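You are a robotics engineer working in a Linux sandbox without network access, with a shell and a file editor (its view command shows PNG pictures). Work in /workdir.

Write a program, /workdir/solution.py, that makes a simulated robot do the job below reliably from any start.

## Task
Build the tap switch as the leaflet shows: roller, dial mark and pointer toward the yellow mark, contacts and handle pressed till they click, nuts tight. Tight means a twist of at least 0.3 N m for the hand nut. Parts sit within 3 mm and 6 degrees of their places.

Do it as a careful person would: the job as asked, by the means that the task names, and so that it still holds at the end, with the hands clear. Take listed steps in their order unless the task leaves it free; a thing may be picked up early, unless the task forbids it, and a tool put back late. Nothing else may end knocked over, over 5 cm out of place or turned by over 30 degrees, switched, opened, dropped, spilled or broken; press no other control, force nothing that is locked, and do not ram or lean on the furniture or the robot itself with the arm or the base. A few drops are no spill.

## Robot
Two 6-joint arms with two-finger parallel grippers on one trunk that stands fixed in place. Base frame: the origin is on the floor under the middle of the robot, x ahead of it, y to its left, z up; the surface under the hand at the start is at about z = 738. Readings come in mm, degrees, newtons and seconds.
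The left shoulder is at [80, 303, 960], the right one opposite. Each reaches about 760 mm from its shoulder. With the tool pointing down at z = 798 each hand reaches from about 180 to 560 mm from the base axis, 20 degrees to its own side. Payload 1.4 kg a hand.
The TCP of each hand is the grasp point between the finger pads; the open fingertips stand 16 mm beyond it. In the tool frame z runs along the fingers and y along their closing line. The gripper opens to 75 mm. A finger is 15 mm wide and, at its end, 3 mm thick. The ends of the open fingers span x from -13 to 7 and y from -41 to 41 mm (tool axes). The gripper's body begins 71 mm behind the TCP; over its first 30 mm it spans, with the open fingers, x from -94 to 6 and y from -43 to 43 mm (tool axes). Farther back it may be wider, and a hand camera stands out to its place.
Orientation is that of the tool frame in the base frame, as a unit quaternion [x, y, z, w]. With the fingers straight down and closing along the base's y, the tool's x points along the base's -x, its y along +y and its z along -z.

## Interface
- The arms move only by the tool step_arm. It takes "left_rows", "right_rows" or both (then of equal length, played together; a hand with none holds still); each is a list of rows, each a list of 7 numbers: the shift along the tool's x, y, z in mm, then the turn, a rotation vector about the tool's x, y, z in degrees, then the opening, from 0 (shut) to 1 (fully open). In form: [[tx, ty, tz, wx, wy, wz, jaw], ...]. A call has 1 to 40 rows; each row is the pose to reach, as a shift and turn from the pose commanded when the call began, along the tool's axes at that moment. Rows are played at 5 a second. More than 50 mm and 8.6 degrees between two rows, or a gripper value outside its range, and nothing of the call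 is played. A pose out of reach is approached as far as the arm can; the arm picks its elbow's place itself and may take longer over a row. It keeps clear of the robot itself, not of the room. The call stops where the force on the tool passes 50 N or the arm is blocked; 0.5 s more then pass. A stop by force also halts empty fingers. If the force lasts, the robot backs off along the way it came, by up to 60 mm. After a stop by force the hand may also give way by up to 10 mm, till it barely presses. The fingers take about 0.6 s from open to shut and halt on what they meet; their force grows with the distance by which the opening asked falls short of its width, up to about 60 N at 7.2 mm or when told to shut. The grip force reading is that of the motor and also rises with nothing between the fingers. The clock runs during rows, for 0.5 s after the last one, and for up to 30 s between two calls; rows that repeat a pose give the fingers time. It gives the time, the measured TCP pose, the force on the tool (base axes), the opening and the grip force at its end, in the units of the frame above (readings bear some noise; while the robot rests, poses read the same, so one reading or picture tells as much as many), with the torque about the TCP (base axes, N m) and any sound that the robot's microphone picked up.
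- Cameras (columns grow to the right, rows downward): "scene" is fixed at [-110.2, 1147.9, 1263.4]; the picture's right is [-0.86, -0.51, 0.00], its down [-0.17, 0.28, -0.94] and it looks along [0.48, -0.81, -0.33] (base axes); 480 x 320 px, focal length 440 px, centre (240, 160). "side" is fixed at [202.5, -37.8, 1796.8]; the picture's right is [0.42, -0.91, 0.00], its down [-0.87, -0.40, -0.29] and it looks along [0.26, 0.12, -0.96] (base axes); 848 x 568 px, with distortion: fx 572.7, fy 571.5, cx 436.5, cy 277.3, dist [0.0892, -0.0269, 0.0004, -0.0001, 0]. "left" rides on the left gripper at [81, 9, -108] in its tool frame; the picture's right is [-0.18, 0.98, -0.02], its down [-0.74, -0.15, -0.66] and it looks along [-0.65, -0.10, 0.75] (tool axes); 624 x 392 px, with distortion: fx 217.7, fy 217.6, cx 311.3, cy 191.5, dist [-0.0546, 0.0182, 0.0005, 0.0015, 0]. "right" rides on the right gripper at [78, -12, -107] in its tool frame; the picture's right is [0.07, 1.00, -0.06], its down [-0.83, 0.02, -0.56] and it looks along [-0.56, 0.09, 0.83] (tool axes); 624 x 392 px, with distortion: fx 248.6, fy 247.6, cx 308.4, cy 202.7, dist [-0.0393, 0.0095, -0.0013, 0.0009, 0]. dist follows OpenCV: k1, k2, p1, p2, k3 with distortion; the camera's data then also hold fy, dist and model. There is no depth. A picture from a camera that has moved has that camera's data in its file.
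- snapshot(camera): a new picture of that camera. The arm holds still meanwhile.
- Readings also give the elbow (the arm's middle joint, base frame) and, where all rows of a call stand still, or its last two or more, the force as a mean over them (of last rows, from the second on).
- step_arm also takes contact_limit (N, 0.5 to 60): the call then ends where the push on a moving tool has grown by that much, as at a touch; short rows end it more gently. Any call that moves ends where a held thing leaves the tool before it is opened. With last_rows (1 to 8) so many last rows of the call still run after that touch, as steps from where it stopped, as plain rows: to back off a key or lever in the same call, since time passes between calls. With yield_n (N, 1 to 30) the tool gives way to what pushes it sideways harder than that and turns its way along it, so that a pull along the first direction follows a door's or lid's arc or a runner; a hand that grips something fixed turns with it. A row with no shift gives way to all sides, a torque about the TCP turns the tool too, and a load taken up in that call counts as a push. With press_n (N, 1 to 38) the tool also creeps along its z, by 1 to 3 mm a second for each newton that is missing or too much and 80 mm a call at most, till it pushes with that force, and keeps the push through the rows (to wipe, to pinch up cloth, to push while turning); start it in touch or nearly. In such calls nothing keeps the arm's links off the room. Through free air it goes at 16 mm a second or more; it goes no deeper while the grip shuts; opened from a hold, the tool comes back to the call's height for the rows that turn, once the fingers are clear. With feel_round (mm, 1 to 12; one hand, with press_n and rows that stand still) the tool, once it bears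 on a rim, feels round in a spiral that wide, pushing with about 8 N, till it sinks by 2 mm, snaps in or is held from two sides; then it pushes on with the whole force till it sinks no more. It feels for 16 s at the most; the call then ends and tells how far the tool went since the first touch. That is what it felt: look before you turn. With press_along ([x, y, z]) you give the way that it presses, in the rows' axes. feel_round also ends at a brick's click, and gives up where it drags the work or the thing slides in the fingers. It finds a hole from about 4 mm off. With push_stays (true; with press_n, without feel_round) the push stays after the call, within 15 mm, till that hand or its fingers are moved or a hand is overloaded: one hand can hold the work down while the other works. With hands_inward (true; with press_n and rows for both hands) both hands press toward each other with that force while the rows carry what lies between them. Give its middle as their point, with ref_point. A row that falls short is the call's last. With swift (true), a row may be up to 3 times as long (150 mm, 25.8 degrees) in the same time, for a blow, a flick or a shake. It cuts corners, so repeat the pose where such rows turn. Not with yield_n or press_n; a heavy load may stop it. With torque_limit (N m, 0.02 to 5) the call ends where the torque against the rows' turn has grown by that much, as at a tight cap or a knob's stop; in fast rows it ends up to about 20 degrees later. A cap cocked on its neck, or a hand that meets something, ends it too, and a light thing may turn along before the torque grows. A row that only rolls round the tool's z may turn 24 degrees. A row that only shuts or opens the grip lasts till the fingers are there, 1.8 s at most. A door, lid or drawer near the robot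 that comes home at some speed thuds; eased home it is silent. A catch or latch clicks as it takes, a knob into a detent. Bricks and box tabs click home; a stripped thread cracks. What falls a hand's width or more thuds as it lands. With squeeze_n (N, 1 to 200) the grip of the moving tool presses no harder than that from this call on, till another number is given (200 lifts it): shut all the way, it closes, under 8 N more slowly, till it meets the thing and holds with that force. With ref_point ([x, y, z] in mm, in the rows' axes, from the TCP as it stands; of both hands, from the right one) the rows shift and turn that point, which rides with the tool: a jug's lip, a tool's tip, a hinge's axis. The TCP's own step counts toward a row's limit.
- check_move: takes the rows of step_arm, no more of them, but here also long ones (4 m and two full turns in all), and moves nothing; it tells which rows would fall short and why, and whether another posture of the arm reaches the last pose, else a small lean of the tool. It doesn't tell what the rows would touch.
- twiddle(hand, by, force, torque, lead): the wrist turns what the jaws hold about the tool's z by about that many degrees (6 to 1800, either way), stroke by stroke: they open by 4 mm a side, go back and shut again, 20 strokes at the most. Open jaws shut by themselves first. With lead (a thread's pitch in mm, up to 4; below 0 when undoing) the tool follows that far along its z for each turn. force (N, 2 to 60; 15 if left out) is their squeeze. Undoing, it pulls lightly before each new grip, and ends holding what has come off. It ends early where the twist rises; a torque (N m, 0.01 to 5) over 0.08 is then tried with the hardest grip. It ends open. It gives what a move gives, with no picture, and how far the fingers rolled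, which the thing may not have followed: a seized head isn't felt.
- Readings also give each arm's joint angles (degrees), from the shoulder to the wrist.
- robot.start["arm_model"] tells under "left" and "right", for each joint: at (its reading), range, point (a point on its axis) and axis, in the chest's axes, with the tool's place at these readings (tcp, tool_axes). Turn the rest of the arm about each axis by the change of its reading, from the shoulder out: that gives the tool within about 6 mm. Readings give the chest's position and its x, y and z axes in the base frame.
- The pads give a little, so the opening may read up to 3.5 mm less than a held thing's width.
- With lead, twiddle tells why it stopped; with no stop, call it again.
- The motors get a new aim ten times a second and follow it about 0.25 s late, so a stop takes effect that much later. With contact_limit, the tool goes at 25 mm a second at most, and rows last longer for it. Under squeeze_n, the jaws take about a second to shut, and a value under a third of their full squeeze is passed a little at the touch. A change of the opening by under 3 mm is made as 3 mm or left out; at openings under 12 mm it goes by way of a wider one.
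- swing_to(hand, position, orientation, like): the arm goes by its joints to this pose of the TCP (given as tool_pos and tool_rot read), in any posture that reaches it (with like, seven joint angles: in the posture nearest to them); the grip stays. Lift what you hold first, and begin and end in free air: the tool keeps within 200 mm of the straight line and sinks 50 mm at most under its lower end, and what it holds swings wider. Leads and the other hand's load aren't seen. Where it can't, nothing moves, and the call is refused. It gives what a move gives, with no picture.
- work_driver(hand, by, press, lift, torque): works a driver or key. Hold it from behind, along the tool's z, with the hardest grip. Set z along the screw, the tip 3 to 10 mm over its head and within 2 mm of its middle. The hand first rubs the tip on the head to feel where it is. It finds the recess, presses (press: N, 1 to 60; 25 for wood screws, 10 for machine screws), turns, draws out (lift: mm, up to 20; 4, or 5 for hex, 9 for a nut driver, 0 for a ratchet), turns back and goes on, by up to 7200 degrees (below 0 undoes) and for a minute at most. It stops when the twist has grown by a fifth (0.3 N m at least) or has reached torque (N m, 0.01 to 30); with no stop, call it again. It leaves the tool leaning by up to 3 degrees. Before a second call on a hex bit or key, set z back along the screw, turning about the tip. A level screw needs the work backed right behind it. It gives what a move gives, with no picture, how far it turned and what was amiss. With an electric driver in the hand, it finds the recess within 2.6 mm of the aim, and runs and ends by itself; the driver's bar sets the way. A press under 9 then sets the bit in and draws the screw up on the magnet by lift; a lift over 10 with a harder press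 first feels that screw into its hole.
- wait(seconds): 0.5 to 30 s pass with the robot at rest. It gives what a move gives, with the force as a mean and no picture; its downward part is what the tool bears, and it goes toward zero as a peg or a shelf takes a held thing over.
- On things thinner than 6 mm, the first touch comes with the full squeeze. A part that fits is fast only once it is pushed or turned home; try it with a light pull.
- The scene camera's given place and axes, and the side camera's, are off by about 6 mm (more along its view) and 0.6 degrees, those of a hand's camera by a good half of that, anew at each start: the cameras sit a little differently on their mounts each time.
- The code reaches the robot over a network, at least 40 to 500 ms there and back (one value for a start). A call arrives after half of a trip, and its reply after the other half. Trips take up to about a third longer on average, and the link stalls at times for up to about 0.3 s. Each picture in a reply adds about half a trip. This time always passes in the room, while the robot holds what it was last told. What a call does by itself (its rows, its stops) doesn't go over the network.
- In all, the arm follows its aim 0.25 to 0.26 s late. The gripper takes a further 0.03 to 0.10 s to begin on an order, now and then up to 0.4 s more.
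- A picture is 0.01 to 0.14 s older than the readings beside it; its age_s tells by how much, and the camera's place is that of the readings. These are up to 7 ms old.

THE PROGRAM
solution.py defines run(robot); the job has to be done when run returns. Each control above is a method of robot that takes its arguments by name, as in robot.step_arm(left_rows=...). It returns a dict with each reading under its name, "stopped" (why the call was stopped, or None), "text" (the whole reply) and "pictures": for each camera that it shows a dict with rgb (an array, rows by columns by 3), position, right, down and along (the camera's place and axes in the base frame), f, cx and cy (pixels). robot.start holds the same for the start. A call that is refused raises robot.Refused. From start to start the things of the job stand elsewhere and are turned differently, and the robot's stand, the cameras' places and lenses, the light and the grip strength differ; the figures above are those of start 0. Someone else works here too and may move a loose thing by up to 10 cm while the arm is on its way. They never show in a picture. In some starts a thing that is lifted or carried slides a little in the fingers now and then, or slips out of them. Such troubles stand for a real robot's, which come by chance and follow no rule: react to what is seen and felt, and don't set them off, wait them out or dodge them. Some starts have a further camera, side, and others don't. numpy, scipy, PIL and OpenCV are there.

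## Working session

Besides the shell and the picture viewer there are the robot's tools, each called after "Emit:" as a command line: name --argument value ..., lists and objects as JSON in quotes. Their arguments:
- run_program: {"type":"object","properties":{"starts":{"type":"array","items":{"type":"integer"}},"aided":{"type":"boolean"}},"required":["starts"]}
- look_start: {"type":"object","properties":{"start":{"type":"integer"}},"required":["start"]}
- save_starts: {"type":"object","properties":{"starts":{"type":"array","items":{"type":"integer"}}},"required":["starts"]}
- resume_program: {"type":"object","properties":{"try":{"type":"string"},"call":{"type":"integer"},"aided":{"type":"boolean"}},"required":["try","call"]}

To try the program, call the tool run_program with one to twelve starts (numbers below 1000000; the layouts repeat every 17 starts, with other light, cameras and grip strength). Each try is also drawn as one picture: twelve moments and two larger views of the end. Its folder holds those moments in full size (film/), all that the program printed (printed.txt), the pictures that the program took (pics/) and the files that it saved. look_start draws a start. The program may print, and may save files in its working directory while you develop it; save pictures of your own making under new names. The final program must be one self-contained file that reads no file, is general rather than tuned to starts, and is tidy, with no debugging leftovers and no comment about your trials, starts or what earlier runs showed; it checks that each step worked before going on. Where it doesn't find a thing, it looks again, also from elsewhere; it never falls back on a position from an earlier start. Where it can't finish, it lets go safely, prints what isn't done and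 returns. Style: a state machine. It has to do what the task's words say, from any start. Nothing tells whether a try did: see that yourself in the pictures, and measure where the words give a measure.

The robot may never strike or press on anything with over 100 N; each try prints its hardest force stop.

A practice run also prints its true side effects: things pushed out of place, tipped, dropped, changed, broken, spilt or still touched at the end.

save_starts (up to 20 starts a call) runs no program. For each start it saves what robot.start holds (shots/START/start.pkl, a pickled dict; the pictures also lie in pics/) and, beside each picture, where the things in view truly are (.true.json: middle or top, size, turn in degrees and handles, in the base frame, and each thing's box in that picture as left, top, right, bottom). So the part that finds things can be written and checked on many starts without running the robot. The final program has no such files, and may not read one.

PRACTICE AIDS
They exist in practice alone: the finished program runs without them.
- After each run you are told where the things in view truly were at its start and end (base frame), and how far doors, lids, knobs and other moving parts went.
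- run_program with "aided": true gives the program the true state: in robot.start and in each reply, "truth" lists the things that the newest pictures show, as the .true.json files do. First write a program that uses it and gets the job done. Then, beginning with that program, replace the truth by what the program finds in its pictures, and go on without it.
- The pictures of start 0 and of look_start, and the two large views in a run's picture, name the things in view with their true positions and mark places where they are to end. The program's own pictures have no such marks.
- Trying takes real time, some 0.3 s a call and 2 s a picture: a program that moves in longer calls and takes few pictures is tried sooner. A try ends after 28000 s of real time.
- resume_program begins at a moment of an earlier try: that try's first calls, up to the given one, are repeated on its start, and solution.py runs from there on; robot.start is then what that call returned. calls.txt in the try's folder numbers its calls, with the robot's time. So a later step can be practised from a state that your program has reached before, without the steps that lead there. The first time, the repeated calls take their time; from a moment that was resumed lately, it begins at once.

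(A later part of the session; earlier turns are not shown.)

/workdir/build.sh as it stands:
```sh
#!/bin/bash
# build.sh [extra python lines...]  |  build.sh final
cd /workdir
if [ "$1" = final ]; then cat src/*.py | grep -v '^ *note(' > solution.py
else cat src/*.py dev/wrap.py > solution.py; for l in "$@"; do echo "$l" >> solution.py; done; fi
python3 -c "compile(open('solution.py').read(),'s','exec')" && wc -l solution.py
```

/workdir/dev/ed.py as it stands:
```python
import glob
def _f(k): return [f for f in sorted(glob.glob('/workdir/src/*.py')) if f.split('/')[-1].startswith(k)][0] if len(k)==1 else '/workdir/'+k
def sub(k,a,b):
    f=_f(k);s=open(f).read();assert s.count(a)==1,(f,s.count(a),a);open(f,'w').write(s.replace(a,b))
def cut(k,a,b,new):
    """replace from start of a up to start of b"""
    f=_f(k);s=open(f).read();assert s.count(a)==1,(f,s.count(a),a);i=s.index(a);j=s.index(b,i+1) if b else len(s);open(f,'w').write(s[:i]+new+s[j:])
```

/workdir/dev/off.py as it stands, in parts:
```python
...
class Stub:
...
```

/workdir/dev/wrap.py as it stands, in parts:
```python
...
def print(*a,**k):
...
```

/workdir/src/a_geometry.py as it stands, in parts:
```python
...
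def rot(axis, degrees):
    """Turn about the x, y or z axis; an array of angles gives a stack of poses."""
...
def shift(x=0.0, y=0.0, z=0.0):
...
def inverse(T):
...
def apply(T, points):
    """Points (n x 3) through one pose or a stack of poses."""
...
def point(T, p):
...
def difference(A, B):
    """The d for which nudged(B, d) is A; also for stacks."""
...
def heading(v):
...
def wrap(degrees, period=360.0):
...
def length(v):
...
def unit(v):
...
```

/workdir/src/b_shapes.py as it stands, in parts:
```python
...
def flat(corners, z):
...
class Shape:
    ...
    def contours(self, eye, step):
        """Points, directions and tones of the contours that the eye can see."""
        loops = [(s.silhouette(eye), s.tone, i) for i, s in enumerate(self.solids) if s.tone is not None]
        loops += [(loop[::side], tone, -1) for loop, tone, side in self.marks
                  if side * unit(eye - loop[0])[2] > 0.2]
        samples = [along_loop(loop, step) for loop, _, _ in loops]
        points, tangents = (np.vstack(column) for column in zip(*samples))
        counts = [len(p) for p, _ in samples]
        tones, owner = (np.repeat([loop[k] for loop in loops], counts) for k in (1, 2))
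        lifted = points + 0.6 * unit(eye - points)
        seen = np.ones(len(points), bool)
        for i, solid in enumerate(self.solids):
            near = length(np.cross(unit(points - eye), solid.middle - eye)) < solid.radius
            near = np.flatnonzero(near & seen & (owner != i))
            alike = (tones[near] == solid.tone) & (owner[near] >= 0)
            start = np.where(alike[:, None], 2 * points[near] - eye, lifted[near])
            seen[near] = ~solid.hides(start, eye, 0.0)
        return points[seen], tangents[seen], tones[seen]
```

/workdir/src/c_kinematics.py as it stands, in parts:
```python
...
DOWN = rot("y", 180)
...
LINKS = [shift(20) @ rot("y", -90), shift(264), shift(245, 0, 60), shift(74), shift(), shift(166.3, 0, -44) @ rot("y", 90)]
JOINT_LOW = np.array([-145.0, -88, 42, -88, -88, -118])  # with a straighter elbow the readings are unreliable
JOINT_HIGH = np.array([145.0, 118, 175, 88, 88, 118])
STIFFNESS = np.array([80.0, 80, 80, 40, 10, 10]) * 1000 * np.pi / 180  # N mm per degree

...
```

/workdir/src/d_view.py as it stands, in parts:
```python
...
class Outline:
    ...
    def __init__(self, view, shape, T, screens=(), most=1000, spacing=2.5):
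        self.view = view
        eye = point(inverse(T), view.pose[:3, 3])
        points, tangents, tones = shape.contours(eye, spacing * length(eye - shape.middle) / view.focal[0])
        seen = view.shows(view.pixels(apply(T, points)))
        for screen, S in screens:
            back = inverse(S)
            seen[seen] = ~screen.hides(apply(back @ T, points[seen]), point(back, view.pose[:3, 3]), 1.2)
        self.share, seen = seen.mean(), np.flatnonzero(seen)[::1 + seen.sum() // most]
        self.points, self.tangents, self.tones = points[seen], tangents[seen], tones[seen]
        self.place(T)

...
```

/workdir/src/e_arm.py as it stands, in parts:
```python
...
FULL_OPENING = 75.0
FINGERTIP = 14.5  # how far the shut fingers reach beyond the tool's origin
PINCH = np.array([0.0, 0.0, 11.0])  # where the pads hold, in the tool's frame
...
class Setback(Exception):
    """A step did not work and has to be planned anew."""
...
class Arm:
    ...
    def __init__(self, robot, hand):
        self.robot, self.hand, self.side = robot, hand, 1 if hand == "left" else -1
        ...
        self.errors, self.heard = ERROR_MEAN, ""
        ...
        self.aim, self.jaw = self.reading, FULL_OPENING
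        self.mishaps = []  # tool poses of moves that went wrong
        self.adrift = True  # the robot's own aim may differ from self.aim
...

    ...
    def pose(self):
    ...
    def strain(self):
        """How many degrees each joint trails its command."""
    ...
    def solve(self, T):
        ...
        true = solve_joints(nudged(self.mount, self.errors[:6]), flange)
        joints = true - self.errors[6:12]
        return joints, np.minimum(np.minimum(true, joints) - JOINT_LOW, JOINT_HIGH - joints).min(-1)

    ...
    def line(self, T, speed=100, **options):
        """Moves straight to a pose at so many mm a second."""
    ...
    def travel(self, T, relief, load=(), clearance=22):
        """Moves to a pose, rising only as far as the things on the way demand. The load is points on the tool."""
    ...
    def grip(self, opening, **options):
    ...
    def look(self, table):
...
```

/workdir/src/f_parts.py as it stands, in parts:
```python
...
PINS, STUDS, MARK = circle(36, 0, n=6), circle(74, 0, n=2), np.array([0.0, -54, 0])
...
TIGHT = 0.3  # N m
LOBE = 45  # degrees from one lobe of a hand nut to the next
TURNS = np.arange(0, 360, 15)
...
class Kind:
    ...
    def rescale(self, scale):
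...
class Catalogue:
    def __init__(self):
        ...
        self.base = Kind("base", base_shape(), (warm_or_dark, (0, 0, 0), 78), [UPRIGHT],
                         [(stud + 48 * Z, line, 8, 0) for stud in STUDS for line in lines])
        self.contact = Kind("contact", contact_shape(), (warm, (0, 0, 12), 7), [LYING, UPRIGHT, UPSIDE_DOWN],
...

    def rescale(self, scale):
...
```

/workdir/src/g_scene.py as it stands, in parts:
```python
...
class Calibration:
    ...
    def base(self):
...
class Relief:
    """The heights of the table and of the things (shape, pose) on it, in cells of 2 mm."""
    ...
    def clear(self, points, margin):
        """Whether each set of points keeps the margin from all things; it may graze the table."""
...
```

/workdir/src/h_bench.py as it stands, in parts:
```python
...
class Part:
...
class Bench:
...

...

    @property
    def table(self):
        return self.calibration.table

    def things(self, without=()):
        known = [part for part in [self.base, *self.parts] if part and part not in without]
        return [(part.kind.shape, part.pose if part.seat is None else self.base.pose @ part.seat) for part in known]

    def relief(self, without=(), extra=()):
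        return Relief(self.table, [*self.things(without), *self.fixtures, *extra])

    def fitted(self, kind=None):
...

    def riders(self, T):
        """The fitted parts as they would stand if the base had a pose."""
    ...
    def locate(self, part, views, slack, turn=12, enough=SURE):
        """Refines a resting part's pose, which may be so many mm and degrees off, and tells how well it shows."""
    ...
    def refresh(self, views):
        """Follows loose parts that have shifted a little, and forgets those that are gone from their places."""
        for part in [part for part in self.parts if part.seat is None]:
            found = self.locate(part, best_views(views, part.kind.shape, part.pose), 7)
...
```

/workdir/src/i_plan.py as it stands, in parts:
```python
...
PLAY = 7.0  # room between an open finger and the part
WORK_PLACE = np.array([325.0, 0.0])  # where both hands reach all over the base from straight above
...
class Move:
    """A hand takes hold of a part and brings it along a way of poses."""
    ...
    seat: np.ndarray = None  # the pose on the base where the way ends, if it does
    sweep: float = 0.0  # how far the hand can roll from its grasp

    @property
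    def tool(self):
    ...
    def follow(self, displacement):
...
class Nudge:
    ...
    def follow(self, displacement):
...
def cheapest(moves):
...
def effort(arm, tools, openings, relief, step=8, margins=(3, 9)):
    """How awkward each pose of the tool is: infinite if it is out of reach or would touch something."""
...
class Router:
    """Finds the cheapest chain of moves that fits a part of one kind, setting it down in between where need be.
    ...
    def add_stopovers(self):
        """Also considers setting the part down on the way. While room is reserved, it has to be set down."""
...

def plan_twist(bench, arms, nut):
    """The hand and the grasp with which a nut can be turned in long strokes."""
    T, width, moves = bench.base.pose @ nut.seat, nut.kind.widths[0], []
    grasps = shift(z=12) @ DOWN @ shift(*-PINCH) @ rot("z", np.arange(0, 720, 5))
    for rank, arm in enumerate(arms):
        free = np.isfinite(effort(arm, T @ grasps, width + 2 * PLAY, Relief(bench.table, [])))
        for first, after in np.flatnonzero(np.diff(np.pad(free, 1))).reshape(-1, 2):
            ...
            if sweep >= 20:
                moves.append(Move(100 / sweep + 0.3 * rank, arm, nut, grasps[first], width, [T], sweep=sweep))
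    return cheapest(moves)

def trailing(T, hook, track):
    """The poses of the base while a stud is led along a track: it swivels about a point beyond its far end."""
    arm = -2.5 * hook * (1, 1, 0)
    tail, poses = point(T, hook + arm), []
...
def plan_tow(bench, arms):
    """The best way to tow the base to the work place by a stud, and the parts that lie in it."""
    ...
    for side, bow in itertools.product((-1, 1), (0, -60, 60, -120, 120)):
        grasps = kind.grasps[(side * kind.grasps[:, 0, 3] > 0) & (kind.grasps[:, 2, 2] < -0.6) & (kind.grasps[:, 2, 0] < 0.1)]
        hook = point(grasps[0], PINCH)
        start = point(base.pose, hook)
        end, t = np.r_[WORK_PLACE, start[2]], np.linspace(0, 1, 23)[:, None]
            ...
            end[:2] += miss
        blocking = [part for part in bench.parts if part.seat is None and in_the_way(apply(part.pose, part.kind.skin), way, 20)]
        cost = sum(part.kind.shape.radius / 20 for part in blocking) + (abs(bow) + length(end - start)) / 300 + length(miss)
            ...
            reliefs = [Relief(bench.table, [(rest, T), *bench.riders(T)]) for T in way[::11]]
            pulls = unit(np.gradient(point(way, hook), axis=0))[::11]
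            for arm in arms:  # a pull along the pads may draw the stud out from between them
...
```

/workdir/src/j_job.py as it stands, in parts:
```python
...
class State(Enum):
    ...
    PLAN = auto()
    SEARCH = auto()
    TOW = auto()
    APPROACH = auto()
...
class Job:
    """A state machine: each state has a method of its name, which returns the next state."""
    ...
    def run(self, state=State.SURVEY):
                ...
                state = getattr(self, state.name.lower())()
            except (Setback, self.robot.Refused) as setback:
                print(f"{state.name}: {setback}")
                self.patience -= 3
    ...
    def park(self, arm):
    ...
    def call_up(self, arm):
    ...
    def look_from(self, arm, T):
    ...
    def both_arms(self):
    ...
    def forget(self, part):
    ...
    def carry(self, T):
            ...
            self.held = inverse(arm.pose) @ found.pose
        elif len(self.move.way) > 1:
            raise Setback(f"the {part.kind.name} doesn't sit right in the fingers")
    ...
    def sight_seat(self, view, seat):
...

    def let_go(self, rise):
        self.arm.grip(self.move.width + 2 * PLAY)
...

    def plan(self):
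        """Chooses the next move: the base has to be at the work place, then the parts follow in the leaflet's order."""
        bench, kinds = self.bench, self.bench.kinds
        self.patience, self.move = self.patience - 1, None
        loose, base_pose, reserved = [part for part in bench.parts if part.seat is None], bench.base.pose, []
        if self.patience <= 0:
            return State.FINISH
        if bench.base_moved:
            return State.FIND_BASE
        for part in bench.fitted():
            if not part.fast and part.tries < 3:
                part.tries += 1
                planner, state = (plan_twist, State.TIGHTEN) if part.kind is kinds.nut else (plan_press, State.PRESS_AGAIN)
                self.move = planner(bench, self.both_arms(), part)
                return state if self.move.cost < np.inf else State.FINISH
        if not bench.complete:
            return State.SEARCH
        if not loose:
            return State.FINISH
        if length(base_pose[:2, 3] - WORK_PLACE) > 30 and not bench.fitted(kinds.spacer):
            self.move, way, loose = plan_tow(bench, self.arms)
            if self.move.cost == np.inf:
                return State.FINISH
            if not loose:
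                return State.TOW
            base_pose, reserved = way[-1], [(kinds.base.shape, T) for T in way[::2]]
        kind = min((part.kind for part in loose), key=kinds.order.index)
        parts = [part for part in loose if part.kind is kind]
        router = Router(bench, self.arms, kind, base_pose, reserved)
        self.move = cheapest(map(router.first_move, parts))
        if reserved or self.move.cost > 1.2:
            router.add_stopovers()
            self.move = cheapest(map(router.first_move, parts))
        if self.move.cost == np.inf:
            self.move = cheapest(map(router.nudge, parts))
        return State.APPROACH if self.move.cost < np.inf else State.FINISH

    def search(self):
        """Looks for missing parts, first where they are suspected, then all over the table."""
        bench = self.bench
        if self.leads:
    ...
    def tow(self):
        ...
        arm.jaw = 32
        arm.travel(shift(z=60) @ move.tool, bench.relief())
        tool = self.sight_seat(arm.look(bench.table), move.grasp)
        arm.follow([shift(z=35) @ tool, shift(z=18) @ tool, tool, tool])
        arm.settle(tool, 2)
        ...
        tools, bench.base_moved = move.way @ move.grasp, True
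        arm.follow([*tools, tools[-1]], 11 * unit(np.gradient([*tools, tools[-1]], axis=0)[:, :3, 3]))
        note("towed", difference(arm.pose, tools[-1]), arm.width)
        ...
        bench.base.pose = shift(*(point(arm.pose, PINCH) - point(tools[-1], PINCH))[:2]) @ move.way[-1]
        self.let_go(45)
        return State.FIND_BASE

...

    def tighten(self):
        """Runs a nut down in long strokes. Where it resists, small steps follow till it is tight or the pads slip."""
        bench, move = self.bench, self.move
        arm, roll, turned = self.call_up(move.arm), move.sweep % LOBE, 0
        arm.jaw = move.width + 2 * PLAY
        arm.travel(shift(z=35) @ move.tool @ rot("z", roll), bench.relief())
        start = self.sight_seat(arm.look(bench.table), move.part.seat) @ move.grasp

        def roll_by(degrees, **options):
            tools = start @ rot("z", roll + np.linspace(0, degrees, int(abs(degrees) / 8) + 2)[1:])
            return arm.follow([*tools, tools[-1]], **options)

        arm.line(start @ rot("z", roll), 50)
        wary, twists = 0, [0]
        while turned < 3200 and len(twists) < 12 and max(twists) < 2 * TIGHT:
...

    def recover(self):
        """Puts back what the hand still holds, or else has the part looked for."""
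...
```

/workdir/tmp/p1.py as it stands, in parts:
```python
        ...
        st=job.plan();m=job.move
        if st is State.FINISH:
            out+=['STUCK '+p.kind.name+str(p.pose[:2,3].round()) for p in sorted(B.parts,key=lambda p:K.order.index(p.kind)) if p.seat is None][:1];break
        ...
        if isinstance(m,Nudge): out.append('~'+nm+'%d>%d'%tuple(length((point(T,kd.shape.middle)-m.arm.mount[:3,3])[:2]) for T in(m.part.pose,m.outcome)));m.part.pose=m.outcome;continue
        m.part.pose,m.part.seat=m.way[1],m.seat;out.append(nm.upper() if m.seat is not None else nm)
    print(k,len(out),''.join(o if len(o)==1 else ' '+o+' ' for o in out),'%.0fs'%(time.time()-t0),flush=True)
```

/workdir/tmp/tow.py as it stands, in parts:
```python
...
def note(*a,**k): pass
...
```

```bash
cd /workdir && cat > tmp/e26.py <<'E'
exec(open('/workdir/dev/ed.py').read())
sub('b','''        samples = [along_loop''','''        if not loops:
            return np.zeros((0, 3)), np.zeros((0, 3)), np.zeros(0, int)
        samples = [along_loop''')
sub('d','seen.mean(), np.flat','seen.sum() / max(len(seen), 1), np.flat')
sub('c','''[-145.0, -88, 42, -88, -88, -118])  # with a straighter elbow the readings are unreliable''','''[-145.0, -88, 18, -88, -88, -118])''')
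sub('c','''STIFFNESS =''','''ELBOW_LIMITS = 42, 30  # as a rule, and at a pinch: the straighter the elbow, the less reliable the readings
STIFFNESS =''')
sub('e','''        self.mishaps = []''','''        self.elbow_limit = ELBOW_LIMITS[0]
        self.mishaps = []''')
sub('e','''        joints = true - self.errors[6:12]
        return joints, np.minimum(np.minimum(true, joints) - JOINT_LOW, JOINT_HIGH - joints).min(-1)''',
'''        joints, low = true - self.errors[6:12], np.r_[JOINT_LOW[:2], self.elbow_limit, JOINT_LOW[3:]]
        return joints, np.minimum(np.minimum(true, joints) - low, JOINT_HIGH - joints).min(-1)''')
sub('f','''[(stud + 48 * Z, line, 8, 0) for stud in STUDS for line in lines]''','''[(stud + z * Z, line, 8, z / 30) for stud in STUDS for z in (24, 48) for line in lines]''')
sub('i','''def trailing(T, hook, track):
    """The poses of the base while a stud is led along a track: it swivels about a point beyond its far end."""
    arm = -2.5 * hook * (1, 1, 0)''','''def plan_steady(bench, arm, twist):
    """The best way to hold the base down with shut fingers, clear of the other arm and the nut that it turns."""
    T, nut = bench.base.pose, twist.tool[:3, 3]
    spots = bench.calibration.scale * flat([(-62 * np.sign(twist.part.seat[0, 3]), y) for y in (-45, 45)], 0)
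    leans = rot("z", TURNS[:, None, None]) @ rot("y", [[15], [25], [35]]) @ DOWN @ rot("z", TURNS[::3])
    grasps = (shift(*spots.T)[:, None, None, None] @ leans @ shift(z=-FINGERTIP)).reshape(-1, 4, 4)
    costs = effort(arm, shift(z=Relief.HEADROOM) @ T @ grasps, 0, bench.relief())
    grasps, costs, cloud = grasps[np.isfinite(costs)], costs[np.isfinite(costs)], arm.cloud(0, 30)
    hands = apply(inverse(arm.mount) @ T @ grasps, [*cloud[cloud[:, 2] < -50], (-44, 0, -200)])
    other = apply(rot("z", -arm.side * np.array([0, 12, 24])) @ inverse(arm.mount), np.linspace(nut, twist.arm.mount[:3, 3], 9))
    room = np.min([length((share * hands - p)[..., :2]).min(1) for share in (0.6, 0.8, 1) for p in np.vstack(other)], 0)
    return cheapest(Move(cost + 100 / gap, arm, bench.base, grasp, 0, [T])
                    for cost, gap, grasp in zip(costs, room, grasps) if gap > 125)


def trailing(T, hook, track):
    """The poses of the base while a stud is led along a track: it swivels about a point near the other stud."""
    arm = -1.9 * hook * (1, 1, 0)''')
cut('i','''        grasps = kind.grasps[(side''','''        start = point(base.pose, hook)''','''        chosen = (side * kind.grasps[:, 0, 3] > 0) & (kind.grasps[:, 2, 2] < -0.6) & (kind.grasps[:, 2, 0] < 0.1)
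        grasps = kind.grasps[chosen]
        hook = point(grasps[0], PINCH)
''')
cut('i','''            pulls = unit(np.gradient''',None,'''            pulls, clutter = unit(np.gradient(point(way, hook), axis=0))[::11], bench.relief([base, *blocking, *bench.fitted()])
            for arm in arms:  # a pull along the pads may draw the stud out from between them
                costs = [effort(arm, T @ grasps, 30, relief, 16) + ((T @ grasps)[:, :3, 0] @ pull) ** 2
                         for T, relief, pull in zip(way[::11], reliefs, pulls)]
                grazes = ~clutter.clear(apply(way[::2, None] @ grasps, arm.cloud(30, 20)), 14).all(0)
                costs = np.maximum.accumulate(costs) + kind.drawbacks[chosen] + 3 * grazes
                for stage, price in (2, 0), (1, 3):  # the grasp serves all the way, or else half of it
                    move = Move(cost + price + costs[stage].min(), arm, base, grasps[costs[stage].argmin()], 8)
                    move.way = way if stage == 2 and length(end - start) < 200 else way[:12]
                    plans.append((move, way, blocking))
    return min(plans, key=lambda plan: plan[0].cost, default=(Move(np.inf), [], []))


def plan_part(bench, arms, parts, base_pose, reserved=()):
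    """The best move for one of those parts whose turn comes first."""
    parts = bench.first_due(parts)
    router = Router(bench, arms, parts[0].kind, base_pose, reserved)
    move = cheapest(map(router.first_move, parts))
    if reserved or move.cost > 1.2:
        router.add_stopovers()
        move = cheapest(map(router.first_move, parts))
    return move if move.cost < np.inf else cheapest(map(router.nudge, parts))


def plan_next(bench, arms):
    """The base has to come to the work place, over a cleared way; then the parts follow in the leaflet's order."""
    if length(bench.base.pose[:2, 3] - WORK_PLACE) > 30 and not bench.fitted(bench.kinds.spacer):
        tow, way, blocking = plan_tow(bench, arms)
        if tow.cost < np.inf:
            reserved = [(bench.kinds.base.shape, T) for T in way[::2]]
            move = plan_part(bench, arms, blocking, way[-1], reserved) if blocking else tow
            return move if move.cost < np.inf else tow
    return plan_part(bench, arms, bench.loose, bench.base.pose)
''')
sub('h','''    def riders(self, T):''','''    @property
    def loose(self):
        return [part for part in self.parts if part.seat is None]

    def first_due(self, parts):
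        kind = min((part.kind for part in parts), key=self.kinds.order.index)
        return [part for part in parts if part.kind is kind]

    def riders(self, T):''')
sub('h','''in [part for part in self.parts if part.seat is None]:''','''in self.loose:''')
sub('i','''for part in bench.parts if part.seat is None and in_the_way''','''for part in bench.loose if in_the_way''')
cut('j','''    def plan(self):''','''    def search(self):''','''    def plan(self):
        """Chooses what comes next."""
        bench = self.bench
        self.patience, self.move = self.patience - 1, None
        if self.patience <= 0:
            return State.FINISH
        if bench.base_moved:
            return State.FIND_BASE
        for part in bench.fitted():
            if not part.fast and part.tries < 3:
                part.tries += 1
                planner, state = (plan_twist, State.TIGHTEN) if part.kind is bench.kinds.nut else (plan_press, State.PRESS_AGAIN)
                self.move = planner(bench, self.both_arms(), part)
                return state if self.move.cost < np.inf else State.FINISH
        if not bench.complete:
            return State.SEARCH
        if not bench.loose:
            return State.FINISH
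        for elbow_limit in ELBOW_LIMITS:
            for arm in self.arms:
                arm.elbow_limit = elbow_limit
            self.move = plan_next(bench, self.arms)
            if self.move.cost < np.inf:
                return State.TOW if self.move.part is bench.base else State.APPROACH
        return State.INSPECT

    def inspect(self):
        """Has a closer look at the parts that no move was found for: they may lie better than it seemed from afar."""
        bench = self.bench
        self.patience -= 15
        for part in bench.first_due(bench.loose):
            place = point(part.pose, part.kind.shape.middle)
            arm = min(self.arms, key=lambda arm: length(place - arm.mount[:3, 3]))
            toward = shift(*place) @ rot("z", heading(place - arm.mount[:3, 3]))
            tools = np.array([toward @ shift(-back, 0, up) @ rot("y", -tilt) @ DOWN
                              for back in range(10, 150, 10) for up in (70, 140) for tilt in (0, 20, 35, 45)])
            for T in tools[np.isfinite(effort(arm, tools, FULL_OPENING, bench.relief(), 20, (20, 20)))][:1]:
                found = bench.locate(part, [self.look_from(arm, T)], 12)
                note("inspected", part.kind.name, found.score * 100, found.pose[:3, 3], difference(found.pose, part.pose))
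                if found.score > bench.SURE:
                    part.pose = found.pose
                else:
                    self.forget(part)
        return State.PLAN

''')
sub('j','''    SEARCH = auto()
''','''    INSPECT = auto()
    SEARCH = auto()
''')
sub('j','''except (Setback, self.robot.Refused) as setback:
''','''except (Setback, self.robot.Refused, ValueError) as setback:
                note(traceback.format_exc()) if isinstance(setback, ValueError) else 0
''')
sub('j','elif len(self.move.way) > 1:','elif found.share > 0.1 and len(self.move.way) > 1:')
sub('j','11 * unit(np.gradient','7 * unit(np.gradient')
sub('j','''        self.let_go(45)
        return State.FIND_BASE''','''        self.let_go(60)
        return State.FIND_BASE''')
sub('j','''        arm.travel(shift(z=60) @ move.tool, bench.relief())
        tool = self.sight_seat(arm.look(bench.table), move.grasp)
        arm.follow([shift(z=35) @ tool, shift(z=18) @ tool, tool, tool])''','''        arm.travel(shift(z=70) @ move.tool, bench.relief())
        tool = self.sight_seat(arm.look(bench.table), move.grasp)
        arm.follow(shift(z=[60, 50, 34, 17, 0, 0]) @ tool)''')
sub('j','''    def let_go(self, rise):''','''    @contextlib.contextmanager
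    def base_held(self):
        """Meanwhile the other hand holds the base down, if there is room for it."""
        arm, relief = self.both_arms()[1], self.bench.relief()
        hold = plan_steady(self.bench, arm, self.move)
        note("hold", hold.cost, hold.arm and hold.tool[:3].T)
        if hold.cost == np.inf:
            yield
            return
        try:
            arm.jaw = 0
            arm.travel(shift(z=25) @ hold.tool, relief)
            arm.line(hold.tool, 40)
            arm.follow([hold.tool] * 4, np.outer([3, 6, 9, 10], -Z))
            note("holding", difference(arm.pose, hold.tool))
            yield
        finally:
            note("held", difference(arm.pose, hold.tool))
            arm.line(shift(z=20) @ arm.pose, 40)
            self.park(arm)

    def let_go(self, rise):''')
cut('j','''    def tighten(self):''','''    def recover(self):''','''    def tighten(self):
        bench, move = self.bench, self.move
        arm, roll = self.call_up(move.arm), move.sweep % LOBE
        arm.jaw = move.width + 2 * PLAY
        arm.travel(shift(z=35) @ move.tool @ rot("z", roll), bench.relief())
        start = self.sight_seat(arm.look(bench.table), move.part.seat) @ move.grasp
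        arm.line(start @ rot("z", roll), 50)
        with self.base_held():
            move.part.fast = self.screw_down(start, roll) > TIGHT
            arm.follow([arm.pose])
            self.let_go(30)
        return State.PLAN

''')
sub('j','''    @contextlib.contextmanager
''','''    def screw_down(self, start, roll):
        """Runs a nut down in long strokes, and in small steps where it resists. Gives the twist that it has taken."""
        arm, move, turned, wary, twists = self.arm, self.move, 0, 0, [0]

        def roll_by(degrees, **options):
            tools = start @ rot("z", roll + np.linspace(0, degrees, int(abs(degrees) / 8) + 2)[1:])
            return arm.follow([*tools, tools[-1]], **options)

        while turned < 3600 and len(twists) < 12 and max(twists) < 2 * TIGHT:
            if roll > move.sweep - 4:
                back = roll // LOBE * LOBE or roll  # whole lobes, so that the shutting fingers don't turn the nut
                arm.grip(move.width + 2 * PLAY)
                roll_by(-back)
                roll -= back
            if arm.jaw:
                arm.grip(0, squeeze_n=200)
            if abs(arm.width - move.width) > 5:
                raise Setback("the fingers missed the hand nut")
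            stroke = 4 if wary else move.sweep - roll
            stopped = roll_by(stroke, torque_limit=1.0 if wary else 0.4)["stopped"]
            if stopped:
                stroke = wrap(heading((inverse(start) @ arm.pose)[:2, 0]) - roll - stroke / 2) + stroke / 2
            roll, turned, resists = roll + stroke, turned + max(stroke, 4), arm.twist > TIGHT / 2
            note("stroke", wary, roll, turned, arm.width, arm.twist * 100, difference(arm.pose, start @ rot("z", roll)), arm.strain[5], bool(stopped), arm.heard)
            wary = 2 if stopped or resists else max(wary - 1, 0)
            twists = twists + [arm.twist] * resists if wary else [0]
        return max(twists)

    @contextlib.contextmanager
''')
sub('tmp/p1.py','if st is State.FINISH:','''if st is State.TIGHTEN:
            m.part.fast=True;h=plan_steady(B,[a for a in job.arms if a is not m.arm][0],m);out.append('(%s%d %.1f)'%(m.arm.hand[0],m.sweep,h.cost));continue
        if st in(State.FINISH,State.INSPECT):''')
sub('tmp/p1.py','m.part.pose,m.part.seat=m.way[1],m.seat;','m.part.pose,m.part.seat=m.way[1],m.seat;m.part.fast=kd is not K.nut;job.arm=m.arm;')
E
python3 tmp/e26.py && (python3 tmp/p1.py 0 0 1 2 3 4 5 6 7 > tmp/o1.txt 2>&1 & python3 tmp/p1.py 0 8 9 10 11 12 13 14 15 16 > tmp/o2.txt 2>&1; wait; cat tmp/o1.txt tmp/o2.txt)
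```

```text
0 32  TOW35 cCcCcCccCccC ~c711>698  ~c698>649  ~c649>605  ~c605>606 ccCRSsS ~p567>558 pPN (r240 0.7) N (l240 0.8) H 14s
1 34 snh TOW-147  TOW174 cCccCccCccCccC ~c670>597 cCRSsS ~p599>590 pPN (r240 0.9) N (r235 0.9) H 15s
2 30 cn TOW-164  TOW157 cCcCccCccCccCccCRSS ~p525>516 PN (r240 inf) N (r235 0.8) H 13s
3 33 h TOW-126  TOW-137 ccCccCccCccCccCccCRSsS ~p636>628 pPN (l240 inf) N (l240 0.8) H 16s
4 32 r TOW-146  TOW-116 cCccCcCccCccCccCRSS ~p636>628 pPN (l240 0.7) nN (l235 inf) hH 14s
5 33 sh TOW-11  TOW6 cCccCccCccCccCccCrRSS ~p593>584 pPN (l240 0.9) N (l235 0.9) H 14s
6 30 sn TOW-29  TOW-24 cCcCcCccCccCccCRSS ~p624>617 pPN (r240 inf) N (r235 0.8) H 10s
7 32 n TOW-27  TOW23 cCcCccCccCccCccCRsS ~s667>592 sSpPN (r240 0.8) N (l235 0.8) H 12s
8 31 cs TOW-131  TOW-160 CcCccCccCccCccCRSSpPN (l240 inf) N (l240 0.9)  ~h699>647 hH 12s
9 33 ccn ~h587>580  ~h580>610  TOW-45  TOW-33 CcCcCcCccCcccCrRSsSPN (r235 inf) N (r240 0.8) hH 14s
10 31 ccc TOW-163  TOW170  TOW156 CcCcCcCccC ~c676>604 cCRSS ~p636>628 pPN (l240 0.7) N (r235 0.8) hH 13s
11 33  TOW-45 ccCccCccCccCccC ~c641>566 cCrRSsS ~p591>582 pPN (l240 0.7) nN (r240 0.8) H 15s
12 29 cc TOW-159  TOW179 CCccCccCccCccCRSS ~p568>559 PN (r240 0.9) N (l235 inf) hH 15s
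13 31 crs TOW-41  TOW-5 cCcCcCccCccCccCRSSPN (l240 0.8) nN (r240 0.9) hH 13s
14 28  TOW163 cCcCcCcCccCccCRS ~s675>600 sS ~p580>572 pPN (r240 inf) N (r240 0.8) H 10s
15 34 cs TOW8  TOW-10 cCccCccCccCccC ~c678>603 ccCRSS ~p579>570 pPN (l240 0.8) nN (r240 0.9) H 14s
16 32 sn TOW-145  TOW-178 cCcCccCccCccC ~c686>618 cCrRSsSpPN (r240 0.9) N (l235 0.9) H 12s
```

```bash
cd /workdir && cat > tmp/e27.py <<'E'
exec(open('/workdir/dev/ed.py').read())
s=open('/workdir/src/i_plan.py').read()
a,b,c=s.index('def plan_twist'),s.index('def plan_steady'),s.index('def trailing')
open('/workdir/src/i_plan.py','w').write(s[:a]+s[b:c]+s[a:b]+s[c:])
sub('i','def plan_steady(bench, arm, twist):','def plan_hold(bench, arm, other, nut):')
sub('i','''    T, nut = bench.base.pose, twist.tool[:3, 3]
''','''    T = bench.base.pose
''')
sub('i','twist.part.seat','nut.seat')
sub('i','''    other = apply(rot("z", -arm.side * np.array([0, 12, 24])) @ inverse(arm.mount), np.linspace(nut, twist.arm.mount[:3, 3], 9))
''','''    lane = apply(inverse(arm.mount), np.linspace((T @ nut.seat)[:3, 3], other.mount[:3, 3], 9))
    lane = np.vstack(apply(rot("z", -arm.side * np.array([0, 12, 24])), lane))  # also while the hand swings in
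''')
sub('i','for p in np.vstack(other)]','for p in lane]')
sub('i','''    for rank, arm in enumerate(arms):
''','''    for rank, (arm, other) in enumerate([arms, arms[::-1]]):
        hold = plan_hold(bench, other, arm, nut)
''')
sub('i','''                moves.append(Move(100 / sweep + 0.3 * rank, arm, nut, grasps[first], width, [T], sweep=sweep))''','''                cost = 100 / sweep + 0.1 * rank + min(hold.cost, 3)
                moves.append(Move(cost, arm, nut, grasps[first], width, [T], sweep=sweep, hold=hold))''')
sub('i','''    sweep: float = 0.0  # how far the hand can roll from its grasp
''','''    sweep: float = 0.0  # how far the hand can roll from its grasp
    hold: "Move" = None  # how the other hand meanwhile holds the base down
''')
sub('j','''        arm, relief = self.both_arms()[1], self.bench.relief()
        hold = plan_steady(self.bench, arm, self.move)
''','''        hold, arm = self.move.hold, self.move.hold.arm
''')
sub('j','''        if hold.cost == np.inf:
            yield''','''        if arm is None:
            yield''')
sub('j','hold.tool, relief)','hold.tool, self.bench.relief())')
sub('tmp/p1.py','h=plan_steady(B,[a for a in job.arms if a is not m.arm][0],m)','h=m.hold')
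E
python3 tmp/e27.py && (python3 tmp/p1.py 1 0 1 2 3 4 5 6 7 > tmp/o1.txt 2>&1 & python3 tmp/p1.py 1 8 9 10 11 12 13 14 15 16 > tmp/o2.txt 2>&1; wait; cat tmp/o1.txt tmp/o2.txt)
```

```text
0 30  TOW35 cCcCccCccCccC ~c714>692  ~c692>643 cCRSsS ~p570>557 pPN (r240 0.7) N (l235 0.8) H 12s
1 34  ~c570>608 snh TOW-142  TOW178 cCccCccCccCccC ~c647>574 cCRSS ~p576>567 pPN (r240 0.9) N (r95 0.9) H 15s
2 28 cn TOW-166  TOW167 cCcCcCcCccCccCRSS ~p547>535 PN (l245 0.8) N (r235 0.9) H 11s
3 32 h TOW-127  TOW-138 cCcCccCccCccC ~c597>586 ccCRSsS ~p646>638 pPN (r245 0.7) N (l240 0.8) H 13s
4 30 r TOW-120 cCcCcCccCccCccCRSS ~p637>629 pPN (l240 0.7) nN (r240 0.7) hH 11s
5 34 csh TOW-133  TOW-163 CcCccCccCccC ~c646>573 cccCrRSS ~p615>606 pPN (r240 0.8) N (l240 0.8) H 14s
6 33 ssn TOW-21  TOW-26 cCccCccCccCccCccCRSS ~p608>601 pPN (l245 0.7) N (r240 0.8) H 13s
7 31 n TOW-32  TOW13 cCccCccCccCccCccCRsSsSPN (r245 0.8) N (l235 0.8) H 12s
8 32 cs TOW-128  TOW-156 cCcCccCccCccCccCRSSpPN (r240 0.8) N (l235 0.8)  ~h717>644 hH 13s
9 33 ccn ~h598>580  TOW-42  TOW-29 CcCcCccCccCccCrRSsSpPN (l240 0.7) N (r235 0.8) hH 13s
10 32 ccc TOW-162  TOW172  TOW158 CcCcCcCcC ~c679>606 ccCrRSS ~p643>635 pPN (l240 0.7) N (r240 0.8) hH 13s
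11 32  TOW-61 cCcCccCccCccC ~c621>546 ccCrRSsS ~p573>565 pPN (l240 0.7) nN (r240 0.8) H 13s
12 28 cc TOW-161  TOW177 CcCcCcCccCccCRSS ~p566>556 PN (r240 0.9) N (r240 0.9) hH 10s
13 33 rs TOW-33  TOW8 cCcCccCccCccCccCRSS ~p538>524 PN (r245 0.9) nN (l240 0.9) hhH 12s
14 28  TOW166 cCcCcCcCccCccCRS ~s685>610 sS ~p589>581 pPN (l240 0.8) N (r235 0.8) H 10s
15 30 cs TOW10  TOW-9 CcCcCccCccCccCRSS ~p557>549 pPN (l245 0.8) nN (r240 0.9) H 11s
16 32 sn TOW-147  TOW-179 cCcCccCccCccC ~c682>607 cCrRSsSpPN (r240 0.9) N (r240 inf) H 12s
```

```bash
cd /workdir && cat > tmp/e28.py <<'E'
exec(open('/workdir/dev/ed.py').read())
sub('i','(-62 * np.sign','(-72 * np.sign')
sub('i','gap > 125','gap > 115')
sub('i','cost + 100 / gap','cost + 200 / gap')
E
python3 tmp/e28.py; cat > tmp/p2.py <<'E'
exec(open('/workdir/dev/off.py').read())
S=pickle.load(open('/workdir/shots/0/start.pkl','rb'));job=Job(Stub(S));B=job.bench;K=B.kinds
for s,x in((.93,300),(.93,350),(1.07,300)):
  K.rescale(s);B.calibration.scale=s;out=[]
  for yaw in range(0,360,20):
    B.base=Part(K.base,shift(x,0,B.table)@rot('z',yaw)@K.base.rests[0]);B.parts=[Part(k,None,t) for k in K.order[:5] for t in k.seats]
    m=plan_twist(B,job.arms,B.parts[-2]);h=m.hold
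    out.append('%d:%s%d/%.1f'%(yaw,m.arm.hand[0],m.sweep,h.cost) if m.arm else '%d:none'%yaw)
  print(s,x,*out)
E
python3 tmp/p2.py; ./build.sh "STOP=lambda job: job.patience<40"
```

```text
0.93 300 0:l240/inf 20:l235/1.6 40:l240/1.5 60:l240/1.4 80:l245/1.4 100:l240/1.3 120:l240/1.4 140:l240/1.4 160:l190/1.4 180:l175/1.6 200:r190/1.5 220:r240/1.4 240:r240/1.4 260:r240/1.4 280:r245/1.4 300:r240/1.4 320:r240/1.5 340:r235/1.6
0.93 350 0:l70/1.8 20:l235/1.5 40:l235/1.4 60:l240/1.4 80:l235/1.4 100:l240/1.3 120:l240/1.4 140:l240/1.4 160:l240/1.4 180:l240/1.7 200:r240/1.5 220:r240/1.4 240:r240/1.4 260:r240/1.4 280:r235/1.4 300:r240/1.4 320:r235/1.4 340:r235/1.5
1.07 300 0:l235/inf 20:l240/1.4 40:l240/1.3 60:l240/1.2 80:l240/1.2 100:l240/1.2 120:l240/1.2 140:l240/1.2 160:l180/1.3 180:l130/1.4 200:r180/1.3 220:r240/1.2 240:r240/1.2 260:r240/1.2 280:r240/1.2 300:r240/1.2 320:r240/1.3 340:r240/1.4
1852 solution.py
```

```bash
cd /workdir && wc -l solution.py && tail -2 solution.py && grep -n "gap > \|-72 \* np" solution.py && ls runs | tail -3
```

```text
1852 solution.py
    note('cpu',time.process_time()-t0,'MB',resource.getrusage(0).ru_maxrss//1024)
STOP=lambda job: job.patience<40
1215:    spots = bench.calibration.scale * flat([(-72 * np.sign(nut.seat[0, 3]), y) for y in (-45, 45)], 0)
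1225:                    for cost, gap, grasp in zip(costs, room, grasps) if gap > 115)
025_start42
025_start44
025_start49
```

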